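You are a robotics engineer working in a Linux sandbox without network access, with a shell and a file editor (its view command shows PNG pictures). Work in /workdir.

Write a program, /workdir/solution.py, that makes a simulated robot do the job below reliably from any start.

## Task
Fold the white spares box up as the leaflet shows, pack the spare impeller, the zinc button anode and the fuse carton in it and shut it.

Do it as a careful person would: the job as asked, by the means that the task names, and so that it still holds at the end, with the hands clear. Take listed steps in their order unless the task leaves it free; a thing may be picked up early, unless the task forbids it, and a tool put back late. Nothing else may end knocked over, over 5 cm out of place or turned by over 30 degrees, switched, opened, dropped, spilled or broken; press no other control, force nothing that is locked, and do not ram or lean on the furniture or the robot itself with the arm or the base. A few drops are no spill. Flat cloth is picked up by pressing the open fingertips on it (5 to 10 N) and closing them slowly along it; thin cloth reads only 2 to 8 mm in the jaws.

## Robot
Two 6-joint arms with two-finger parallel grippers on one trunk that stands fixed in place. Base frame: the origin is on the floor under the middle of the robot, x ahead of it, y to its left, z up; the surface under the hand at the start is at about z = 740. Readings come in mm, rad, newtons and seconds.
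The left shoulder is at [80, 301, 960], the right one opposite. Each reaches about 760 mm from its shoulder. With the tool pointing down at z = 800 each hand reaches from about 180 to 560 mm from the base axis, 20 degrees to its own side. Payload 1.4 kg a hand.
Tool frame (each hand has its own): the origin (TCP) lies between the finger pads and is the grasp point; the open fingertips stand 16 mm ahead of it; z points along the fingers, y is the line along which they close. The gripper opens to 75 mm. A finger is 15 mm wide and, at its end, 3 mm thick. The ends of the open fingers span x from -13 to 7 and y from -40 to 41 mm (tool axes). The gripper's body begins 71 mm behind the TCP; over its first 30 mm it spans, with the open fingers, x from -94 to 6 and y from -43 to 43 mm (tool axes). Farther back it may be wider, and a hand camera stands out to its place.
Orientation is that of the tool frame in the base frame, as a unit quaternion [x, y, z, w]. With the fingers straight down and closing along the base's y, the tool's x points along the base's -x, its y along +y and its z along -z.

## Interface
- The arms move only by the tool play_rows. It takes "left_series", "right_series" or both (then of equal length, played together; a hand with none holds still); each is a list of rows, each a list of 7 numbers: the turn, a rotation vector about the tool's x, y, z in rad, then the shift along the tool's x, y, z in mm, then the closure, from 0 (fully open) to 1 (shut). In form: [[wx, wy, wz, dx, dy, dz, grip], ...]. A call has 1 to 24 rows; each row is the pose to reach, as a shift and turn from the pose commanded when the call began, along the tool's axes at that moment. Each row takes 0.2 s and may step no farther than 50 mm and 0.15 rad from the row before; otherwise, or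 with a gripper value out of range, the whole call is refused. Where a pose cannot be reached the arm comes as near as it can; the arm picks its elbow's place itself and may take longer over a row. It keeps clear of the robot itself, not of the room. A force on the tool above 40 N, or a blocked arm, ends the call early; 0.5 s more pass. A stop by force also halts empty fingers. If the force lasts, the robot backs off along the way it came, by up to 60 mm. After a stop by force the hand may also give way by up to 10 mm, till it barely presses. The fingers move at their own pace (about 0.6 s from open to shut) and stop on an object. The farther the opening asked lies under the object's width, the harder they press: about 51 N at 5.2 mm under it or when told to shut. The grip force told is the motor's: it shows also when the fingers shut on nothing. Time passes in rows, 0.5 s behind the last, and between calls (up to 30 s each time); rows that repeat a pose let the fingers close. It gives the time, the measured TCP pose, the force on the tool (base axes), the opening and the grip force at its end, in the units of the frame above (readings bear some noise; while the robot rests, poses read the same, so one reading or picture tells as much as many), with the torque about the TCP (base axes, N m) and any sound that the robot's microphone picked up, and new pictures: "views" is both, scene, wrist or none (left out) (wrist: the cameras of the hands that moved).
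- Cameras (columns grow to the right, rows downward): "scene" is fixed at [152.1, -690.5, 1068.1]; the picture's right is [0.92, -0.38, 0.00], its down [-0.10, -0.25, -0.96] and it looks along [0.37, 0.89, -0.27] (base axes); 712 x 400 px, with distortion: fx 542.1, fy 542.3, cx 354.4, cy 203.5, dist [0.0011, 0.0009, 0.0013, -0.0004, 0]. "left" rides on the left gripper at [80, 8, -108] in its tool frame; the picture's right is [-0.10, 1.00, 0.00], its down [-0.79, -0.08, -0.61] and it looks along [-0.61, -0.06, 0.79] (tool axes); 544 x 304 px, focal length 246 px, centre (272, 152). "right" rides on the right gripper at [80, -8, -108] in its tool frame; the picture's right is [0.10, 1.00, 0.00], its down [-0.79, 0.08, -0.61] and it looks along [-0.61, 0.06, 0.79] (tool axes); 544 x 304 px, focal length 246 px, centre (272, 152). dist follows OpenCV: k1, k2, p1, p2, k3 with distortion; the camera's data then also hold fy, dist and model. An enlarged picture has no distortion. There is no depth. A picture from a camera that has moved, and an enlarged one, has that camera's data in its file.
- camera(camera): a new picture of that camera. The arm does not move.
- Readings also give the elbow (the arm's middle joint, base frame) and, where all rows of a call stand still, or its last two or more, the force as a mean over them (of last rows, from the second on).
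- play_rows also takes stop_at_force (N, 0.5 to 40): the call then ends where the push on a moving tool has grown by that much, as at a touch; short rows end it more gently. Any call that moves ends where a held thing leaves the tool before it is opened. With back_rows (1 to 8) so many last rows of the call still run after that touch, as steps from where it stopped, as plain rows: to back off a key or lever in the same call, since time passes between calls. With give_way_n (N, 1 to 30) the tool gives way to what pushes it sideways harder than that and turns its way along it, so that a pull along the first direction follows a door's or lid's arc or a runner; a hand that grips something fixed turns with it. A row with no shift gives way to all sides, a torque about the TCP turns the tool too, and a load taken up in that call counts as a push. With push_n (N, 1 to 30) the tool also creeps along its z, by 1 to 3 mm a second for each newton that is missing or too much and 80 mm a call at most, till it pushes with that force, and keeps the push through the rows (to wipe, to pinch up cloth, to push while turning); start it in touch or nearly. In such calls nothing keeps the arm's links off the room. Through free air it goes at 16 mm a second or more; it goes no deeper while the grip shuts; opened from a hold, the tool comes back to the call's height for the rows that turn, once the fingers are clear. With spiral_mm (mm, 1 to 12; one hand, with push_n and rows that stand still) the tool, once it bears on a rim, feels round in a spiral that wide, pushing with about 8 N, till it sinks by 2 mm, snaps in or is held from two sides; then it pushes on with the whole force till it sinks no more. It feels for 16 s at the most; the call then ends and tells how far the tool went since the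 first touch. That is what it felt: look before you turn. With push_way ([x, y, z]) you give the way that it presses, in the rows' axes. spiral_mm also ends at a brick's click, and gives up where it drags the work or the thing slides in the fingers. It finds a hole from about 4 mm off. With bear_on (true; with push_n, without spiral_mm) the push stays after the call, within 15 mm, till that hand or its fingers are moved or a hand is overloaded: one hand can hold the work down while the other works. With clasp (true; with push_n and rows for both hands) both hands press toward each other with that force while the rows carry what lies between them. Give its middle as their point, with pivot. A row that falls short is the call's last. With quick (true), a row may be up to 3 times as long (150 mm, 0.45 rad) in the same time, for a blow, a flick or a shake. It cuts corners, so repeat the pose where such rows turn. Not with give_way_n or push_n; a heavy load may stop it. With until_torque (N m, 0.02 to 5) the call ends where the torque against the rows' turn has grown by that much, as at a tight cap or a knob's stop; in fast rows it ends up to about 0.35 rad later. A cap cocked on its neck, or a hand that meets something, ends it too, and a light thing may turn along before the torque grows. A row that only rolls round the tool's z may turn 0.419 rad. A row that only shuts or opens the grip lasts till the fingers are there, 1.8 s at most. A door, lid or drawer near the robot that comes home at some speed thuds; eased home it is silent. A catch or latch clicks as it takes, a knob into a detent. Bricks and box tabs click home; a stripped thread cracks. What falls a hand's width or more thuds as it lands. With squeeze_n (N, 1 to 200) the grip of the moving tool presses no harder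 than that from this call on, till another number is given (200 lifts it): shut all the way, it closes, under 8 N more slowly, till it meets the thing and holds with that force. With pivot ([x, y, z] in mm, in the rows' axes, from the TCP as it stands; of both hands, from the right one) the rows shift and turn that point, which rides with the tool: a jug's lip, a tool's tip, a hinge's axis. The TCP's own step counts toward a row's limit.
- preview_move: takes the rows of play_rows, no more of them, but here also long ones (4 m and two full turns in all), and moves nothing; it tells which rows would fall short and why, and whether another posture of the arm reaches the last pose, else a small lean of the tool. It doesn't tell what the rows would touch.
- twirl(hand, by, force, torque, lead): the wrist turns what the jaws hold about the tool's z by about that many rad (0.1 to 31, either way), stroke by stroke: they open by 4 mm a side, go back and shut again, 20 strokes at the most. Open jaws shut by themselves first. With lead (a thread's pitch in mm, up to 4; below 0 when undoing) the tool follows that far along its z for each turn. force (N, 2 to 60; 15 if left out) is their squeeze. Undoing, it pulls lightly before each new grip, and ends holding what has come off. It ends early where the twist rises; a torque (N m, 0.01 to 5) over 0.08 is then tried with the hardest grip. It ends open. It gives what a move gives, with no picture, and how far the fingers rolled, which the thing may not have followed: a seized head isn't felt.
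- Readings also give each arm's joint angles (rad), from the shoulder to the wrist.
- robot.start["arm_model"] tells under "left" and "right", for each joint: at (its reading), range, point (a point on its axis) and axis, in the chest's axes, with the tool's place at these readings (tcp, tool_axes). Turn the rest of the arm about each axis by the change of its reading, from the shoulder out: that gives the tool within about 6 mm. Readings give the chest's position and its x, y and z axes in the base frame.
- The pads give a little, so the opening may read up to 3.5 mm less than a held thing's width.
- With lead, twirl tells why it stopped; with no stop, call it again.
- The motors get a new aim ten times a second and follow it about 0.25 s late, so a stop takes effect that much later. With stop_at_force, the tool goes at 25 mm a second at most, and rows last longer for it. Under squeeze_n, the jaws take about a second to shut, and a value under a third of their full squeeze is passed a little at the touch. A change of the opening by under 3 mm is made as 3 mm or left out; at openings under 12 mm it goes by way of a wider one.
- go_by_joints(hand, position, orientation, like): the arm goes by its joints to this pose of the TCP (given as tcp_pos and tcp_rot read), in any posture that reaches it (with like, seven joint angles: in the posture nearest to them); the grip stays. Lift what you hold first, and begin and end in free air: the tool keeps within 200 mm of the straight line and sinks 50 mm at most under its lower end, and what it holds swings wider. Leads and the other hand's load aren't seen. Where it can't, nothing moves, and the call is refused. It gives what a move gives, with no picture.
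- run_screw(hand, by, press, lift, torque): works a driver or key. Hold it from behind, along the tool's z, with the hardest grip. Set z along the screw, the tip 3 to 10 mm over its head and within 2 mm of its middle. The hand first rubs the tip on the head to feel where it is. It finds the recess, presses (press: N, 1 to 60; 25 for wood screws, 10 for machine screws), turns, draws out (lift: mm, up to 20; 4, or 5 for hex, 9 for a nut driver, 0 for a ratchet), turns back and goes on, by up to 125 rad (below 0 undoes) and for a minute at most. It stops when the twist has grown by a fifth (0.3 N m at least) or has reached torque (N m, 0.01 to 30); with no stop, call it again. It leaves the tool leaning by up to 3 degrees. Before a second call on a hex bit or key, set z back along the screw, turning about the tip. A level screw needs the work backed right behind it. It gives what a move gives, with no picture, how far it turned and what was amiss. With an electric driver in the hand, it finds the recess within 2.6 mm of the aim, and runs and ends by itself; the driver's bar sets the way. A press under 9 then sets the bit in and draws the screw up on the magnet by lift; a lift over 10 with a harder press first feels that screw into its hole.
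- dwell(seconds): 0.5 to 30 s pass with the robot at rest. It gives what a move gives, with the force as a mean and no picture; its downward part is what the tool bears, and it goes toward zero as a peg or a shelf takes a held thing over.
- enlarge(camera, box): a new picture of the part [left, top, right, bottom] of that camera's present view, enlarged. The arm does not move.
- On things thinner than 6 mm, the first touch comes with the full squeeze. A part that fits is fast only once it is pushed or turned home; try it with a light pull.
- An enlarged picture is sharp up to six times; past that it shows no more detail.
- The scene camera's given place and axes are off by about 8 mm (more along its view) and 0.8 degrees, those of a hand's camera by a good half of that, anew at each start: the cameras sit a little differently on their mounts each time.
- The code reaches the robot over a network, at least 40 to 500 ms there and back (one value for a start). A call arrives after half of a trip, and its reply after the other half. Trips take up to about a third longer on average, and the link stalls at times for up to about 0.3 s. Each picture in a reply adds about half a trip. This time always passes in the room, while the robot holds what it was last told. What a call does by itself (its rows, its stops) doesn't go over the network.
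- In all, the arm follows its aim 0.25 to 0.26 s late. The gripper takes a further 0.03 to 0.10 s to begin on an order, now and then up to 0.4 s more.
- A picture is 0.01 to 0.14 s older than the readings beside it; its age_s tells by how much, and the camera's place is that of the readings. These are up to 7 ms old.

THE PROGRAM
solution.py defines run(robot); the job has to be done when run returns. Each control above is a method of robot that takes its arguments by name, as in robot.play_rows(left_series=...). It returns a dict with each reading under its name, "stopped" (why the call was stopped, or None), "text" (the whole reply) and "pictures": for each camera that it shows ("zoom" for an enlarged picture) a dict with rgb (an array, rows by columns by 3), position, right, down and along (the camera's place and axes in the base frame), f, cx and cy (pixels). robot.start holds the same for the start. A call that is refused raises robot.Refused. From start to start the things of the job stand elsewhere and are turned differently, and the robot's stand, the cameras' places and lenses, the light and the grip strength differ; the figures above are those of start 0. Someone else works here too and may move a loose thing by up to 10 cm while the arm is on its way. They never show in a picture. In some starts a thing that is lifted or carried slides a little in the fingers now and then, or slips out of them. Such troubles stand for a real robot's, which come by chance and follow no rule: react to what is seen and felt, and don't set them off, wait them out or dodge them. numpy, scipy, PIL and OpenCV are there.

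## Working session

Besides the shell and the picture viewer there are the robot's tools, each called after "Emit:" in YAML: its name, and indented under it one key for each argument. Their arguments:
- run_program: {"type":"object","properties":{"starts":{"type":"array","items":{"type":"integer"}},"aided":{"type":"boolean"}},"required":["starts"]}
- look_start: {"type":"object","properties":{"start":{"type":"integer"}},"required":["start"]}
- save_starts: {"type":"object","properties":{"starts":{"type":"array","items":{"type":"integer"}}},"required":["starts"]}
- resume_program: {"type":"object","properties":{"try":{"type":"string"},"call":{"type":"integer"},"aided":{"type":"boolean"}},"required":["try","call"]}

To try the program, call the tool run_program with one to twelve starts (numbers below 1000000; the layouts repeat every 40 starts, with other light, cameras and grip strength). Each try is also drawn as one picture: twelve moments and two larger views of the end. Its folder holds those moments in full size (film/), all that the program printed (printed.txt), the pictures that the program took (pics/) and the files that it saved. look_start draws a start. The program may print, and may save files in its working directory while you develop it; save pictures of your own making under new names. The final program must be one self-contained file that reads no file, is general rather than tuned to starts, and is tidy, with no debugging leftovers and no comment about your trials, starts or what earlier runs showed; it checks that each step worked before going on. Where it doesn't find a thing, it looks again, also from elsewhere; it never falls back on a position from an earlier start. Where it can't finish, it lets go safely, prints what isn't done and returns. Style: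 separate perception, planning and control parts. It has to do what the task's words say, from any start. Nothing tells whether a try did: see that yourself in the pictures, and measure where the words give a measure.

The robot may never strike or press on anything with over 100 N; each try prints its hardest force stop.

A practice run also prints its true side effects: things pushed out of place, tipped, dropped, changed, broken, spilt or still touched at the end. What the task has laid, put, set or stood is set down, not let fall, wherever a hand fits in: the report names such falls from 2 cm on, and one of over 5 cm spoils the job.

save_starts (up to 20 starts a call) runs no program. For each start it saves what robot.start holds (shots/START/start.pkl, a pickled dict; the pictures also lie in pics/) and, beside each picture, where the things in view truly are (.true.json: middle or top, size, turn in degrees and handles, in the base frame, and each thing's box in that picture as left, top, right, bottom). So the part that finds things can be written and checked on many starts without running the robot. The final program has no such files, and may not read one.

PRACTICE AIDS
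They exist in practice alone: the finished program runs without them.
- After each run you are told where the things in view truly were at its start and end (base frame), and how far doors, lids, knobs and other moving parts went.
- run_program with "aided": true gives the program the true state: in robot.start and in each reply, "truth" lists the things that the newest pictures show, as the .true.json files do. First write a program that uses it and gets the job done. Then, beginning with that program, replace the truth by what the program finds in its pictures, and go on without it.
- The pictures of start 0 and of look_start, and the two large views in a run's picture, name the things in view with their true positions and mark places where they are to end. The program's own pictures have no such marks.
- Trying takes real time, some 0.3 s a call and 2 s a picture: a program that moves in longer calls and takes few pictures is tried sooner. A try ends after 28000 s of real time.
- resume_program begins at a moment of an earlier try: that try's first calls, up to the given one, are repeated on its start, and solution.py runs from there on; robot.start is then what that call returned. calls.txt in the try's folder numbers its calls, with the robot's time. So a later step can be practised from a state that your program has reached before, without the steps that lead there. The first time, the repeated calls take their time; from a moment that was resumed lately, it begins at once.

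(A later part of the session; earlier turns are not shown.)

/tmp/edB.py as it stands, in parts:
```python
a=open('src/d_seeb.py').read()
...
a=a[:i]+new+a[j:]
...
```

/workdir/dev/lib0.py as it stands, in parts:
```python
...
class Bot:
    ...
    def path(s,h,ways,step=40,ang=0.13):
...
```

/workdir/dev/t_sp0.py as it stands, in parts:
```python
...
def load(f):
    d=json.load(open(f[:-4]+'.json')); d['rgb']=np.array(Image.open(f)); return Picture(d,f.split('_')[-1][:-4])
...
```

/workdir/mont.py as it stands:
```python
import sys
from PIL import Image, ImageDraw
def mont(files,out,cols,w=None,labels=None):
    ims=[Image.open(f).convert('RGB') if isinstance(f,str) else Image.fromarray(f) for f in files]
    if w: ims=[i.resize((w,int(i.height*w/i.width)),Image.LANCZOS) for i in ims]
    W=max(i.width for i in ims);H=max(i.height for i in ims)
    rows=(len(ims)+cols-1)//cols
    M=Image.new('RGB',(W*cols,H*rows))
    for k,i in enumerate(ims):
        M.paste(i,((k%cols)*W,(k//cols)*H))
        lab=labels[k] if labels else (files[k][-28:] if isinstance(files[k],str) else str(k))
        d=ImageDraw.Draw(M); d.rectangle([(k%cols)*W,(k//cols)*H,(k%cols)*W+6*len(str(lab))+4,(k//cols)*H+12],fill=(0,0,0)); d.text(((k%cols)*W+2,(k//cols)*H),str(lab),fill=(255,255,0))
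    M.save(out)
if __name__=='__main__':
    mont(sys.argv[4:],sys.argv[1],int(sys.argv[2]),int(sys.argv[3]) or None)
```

```bash
cd /workdir; cat dev/verify.py; python3 dev/verify.py 116; cmp solution.py /tmp/clean_F.py && cmp solution.py runs/116_start1048/solution.py && echo same
```

```text
"""python3 dev/verify.py RUN: for each start the last picture of the open packed box and the end view"""
import sys; sys.path.insert(0,'/workdir/dev'); sys.path.insert(0,'/workdir')
from lib import *
from mont import mont
out=[];lab=[]
for d in sorted(glob.glob(f'/workdir/runs/{sys.argv[1]}_start*')):
    fs=[f for f in sorted(glob.glob(d+'/pics/*.png')) if 'scene' not in f]
    def yellow(f):
        im=cv2.imread(f).astype(int); b,g,r=np.moveaxis(im,-1,0); return int(((g>1.9*b+15)&(g>0.72*r)&(g>80)).sum())
    k=max(i for i in range(len(fs)-8,len(fs)) if yellow(fs[i])>150 or i==len(fs)-8)
    out+= [fs[k],fs[-1]]; lab+=[d.split('start')[1]+' '+os.path.basename(fs[k]),os.path.basename(fs[-1])]
mont(out,'/tmp/verify.png',6,320,lab)
same
```

View /tmp/verify.png

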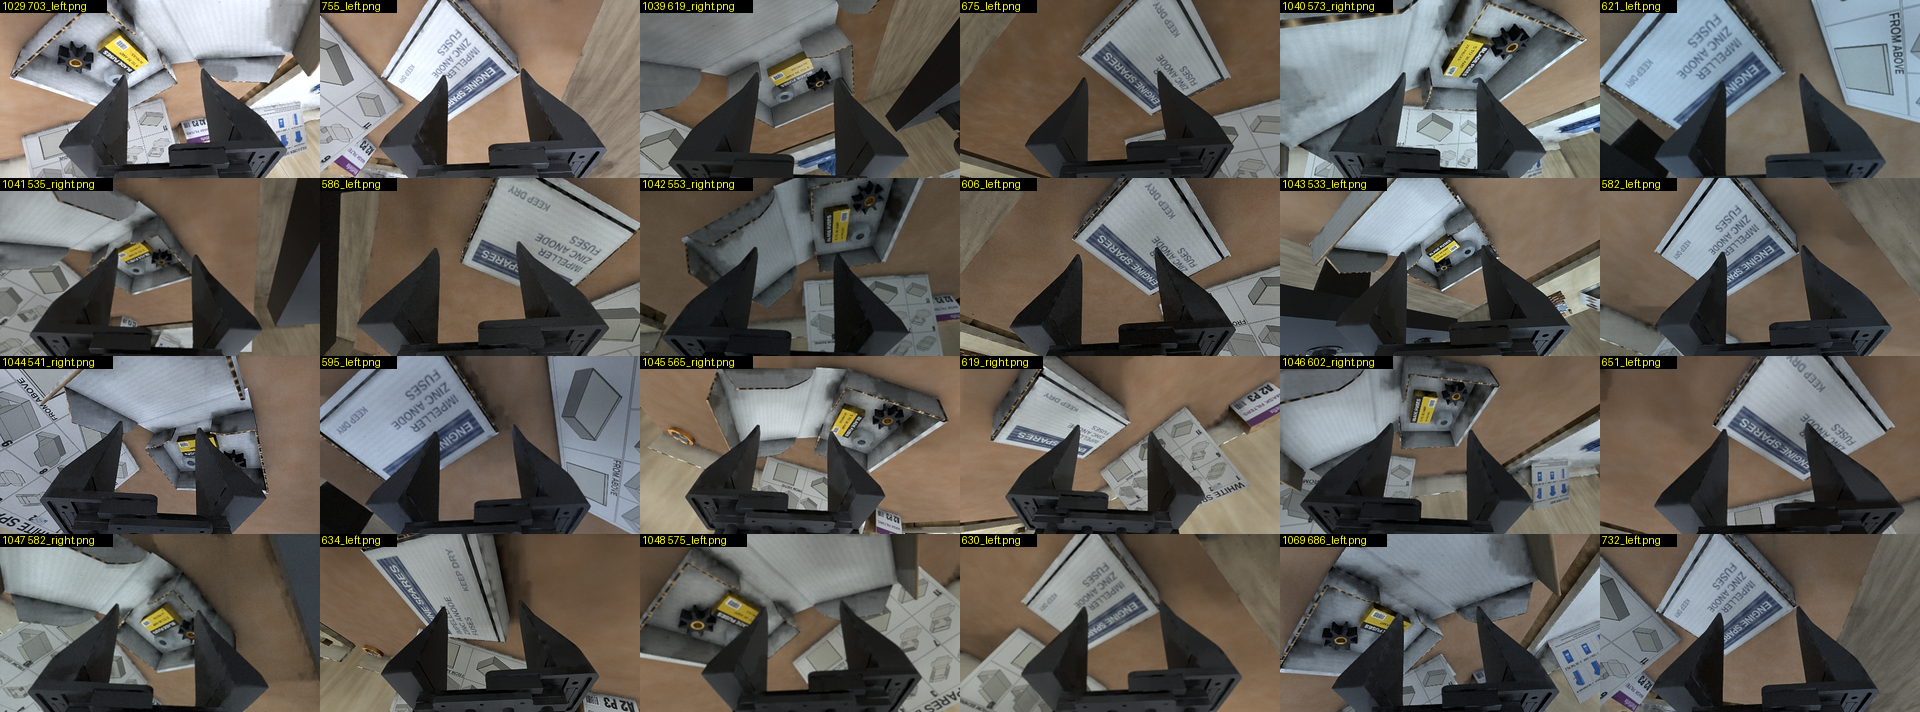

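```bash
cd /workdir; python3 - <<'E'
import sys,glob,os,json,numpy as np; sys.path.insert(0,'.')
from mont import mont
last={1029:703,1040:573,1043:533,1047:582,1048:575,1069:686}
out=[];lab=[]
for s,n in last.items():
    fs=[f for f in sorted(glob.glob(f'runs/116_start{s}/pics/*.png')) if 'scene' not in f and int(os.path.basename(f)[:3])<=n]
    def at_box(f):
        d=json.load(open(f[:-3]+'json')); p=np.array(d['position']);a=np.array(d['along']); q=p+a*(740-p[2])/a[2]; return abs(p[1])<300 and abs(q[1])<260
    fs=[f for f in fs if at_box(f)][-4:]
    out+=fs; lab+=[f'{s} '+os.path.basename(f) for f in fs]
mont(out[:12],'/tmp/m1.png',4,480,lab[:12]); mont(out[12:],'/tmp/m2.png',4,480,lab[12:])
E
```

```text
(no output)
```

View /tmp/m1.png

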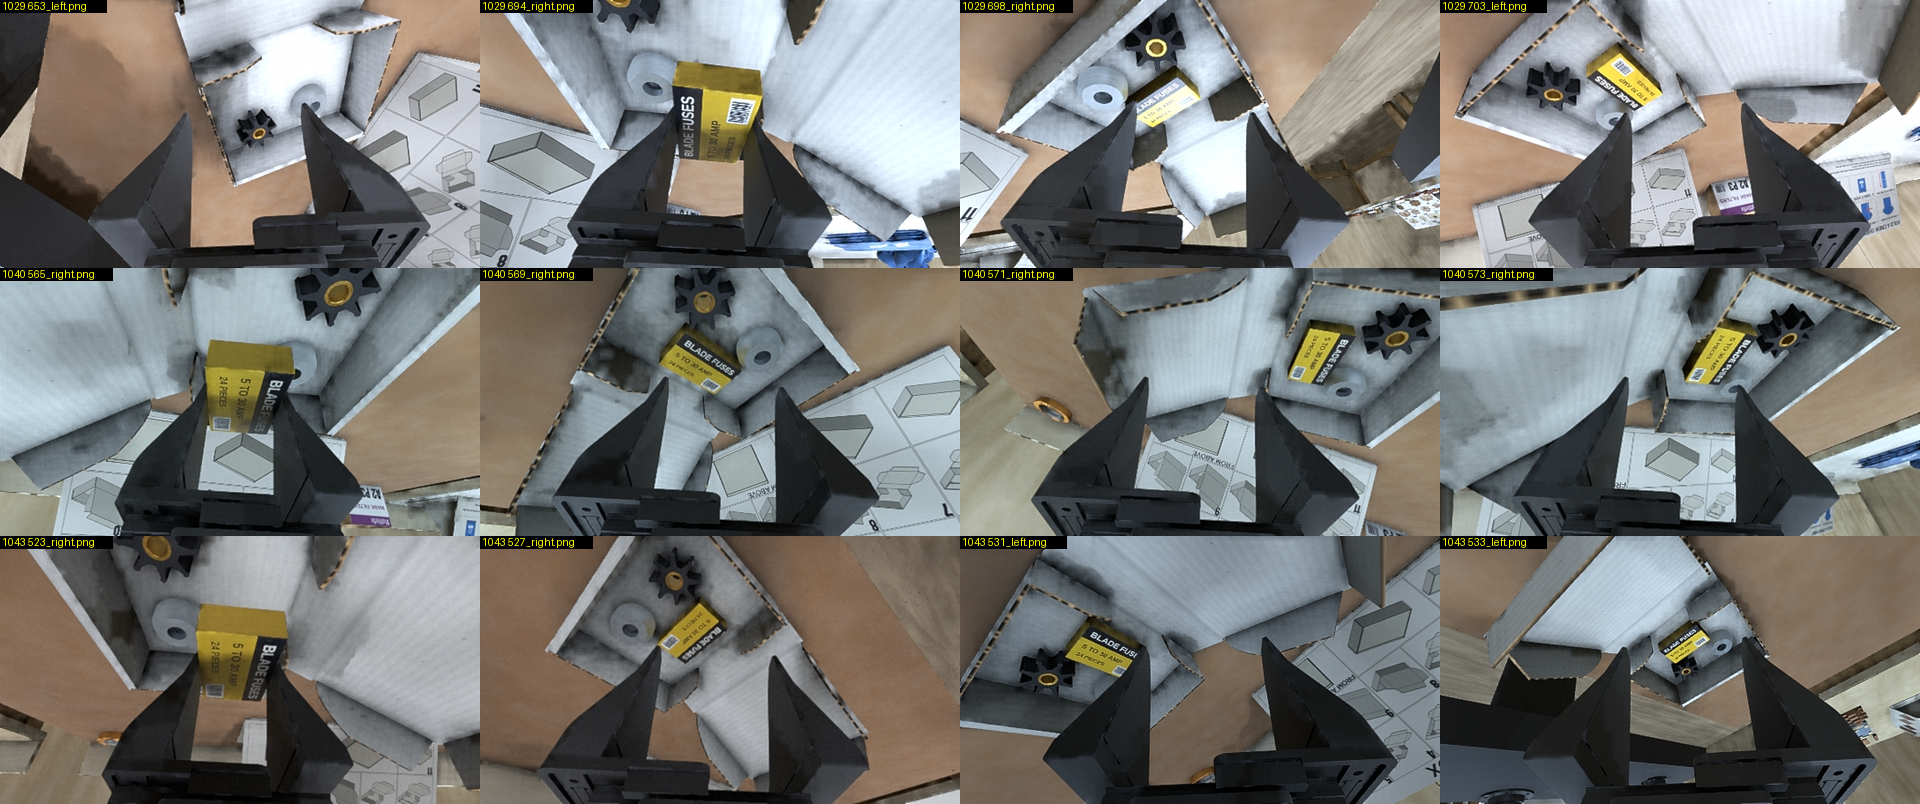

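View /tmp/m2.png

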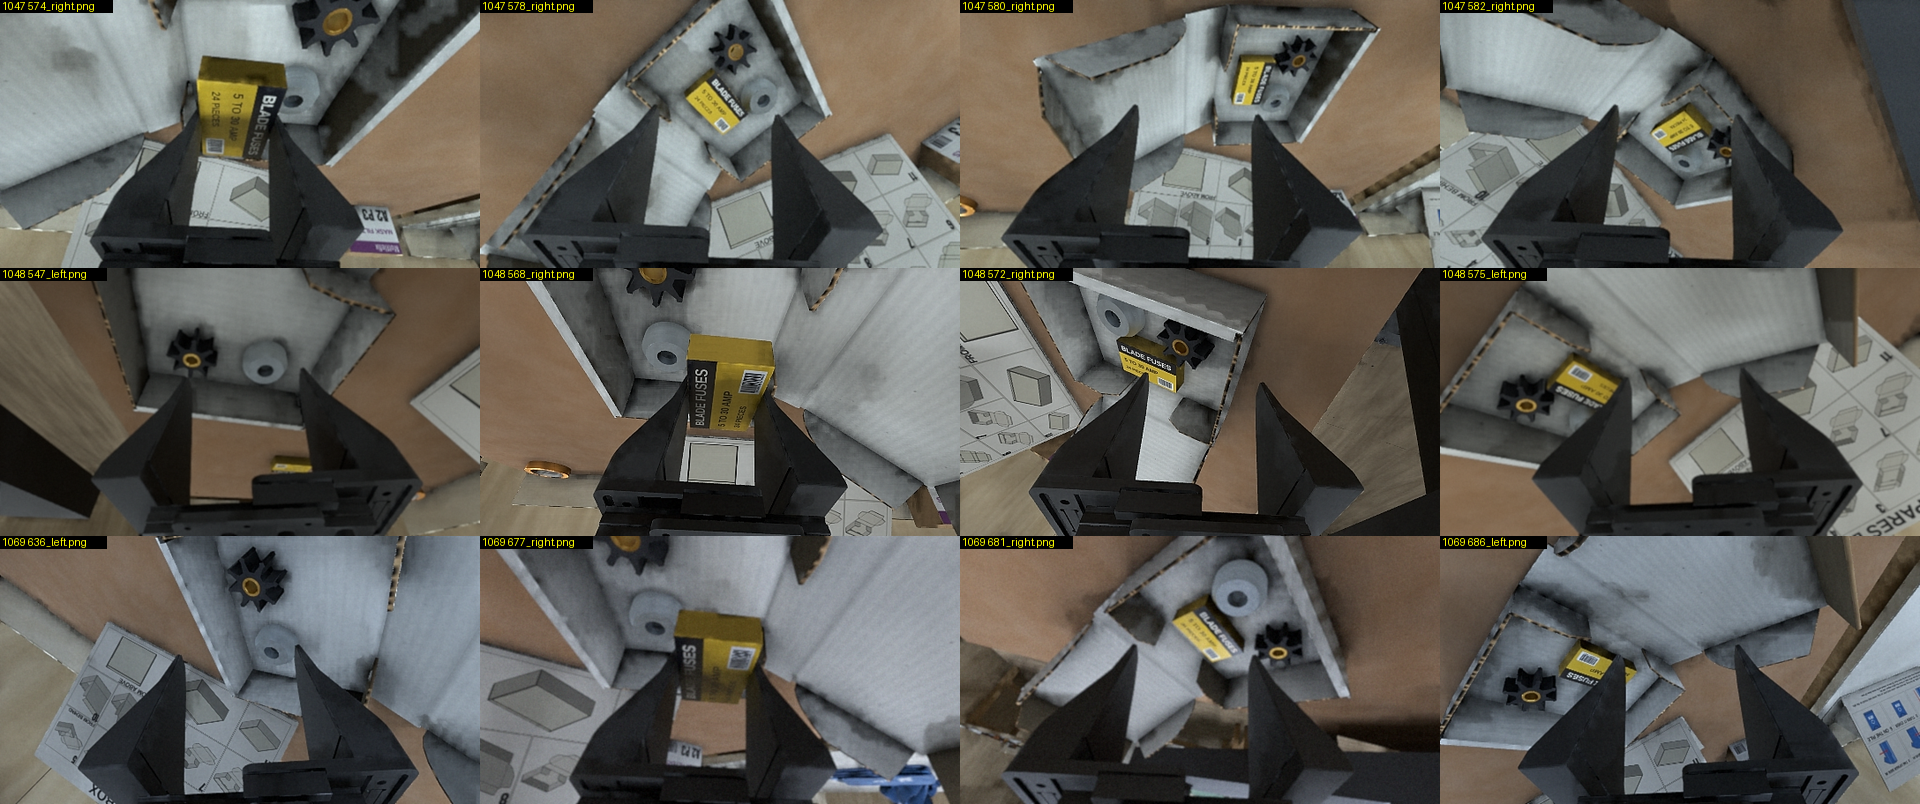

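```bash
cd /workdir && cmp solution.py old/clean_F.py && echo "identical to the tested build" && python3 -m py_compile solution.py && echo "compiles" && wc -l solution.py && grep -nE "\bopen\(|pickle|np\.load|imread|imwrite|\"truth\"|'truth'" solution.py || echo "no file access or truth use found"
```

```text
identical to the tested build
compiles
3054 solution.py
no file access or truth use found
```

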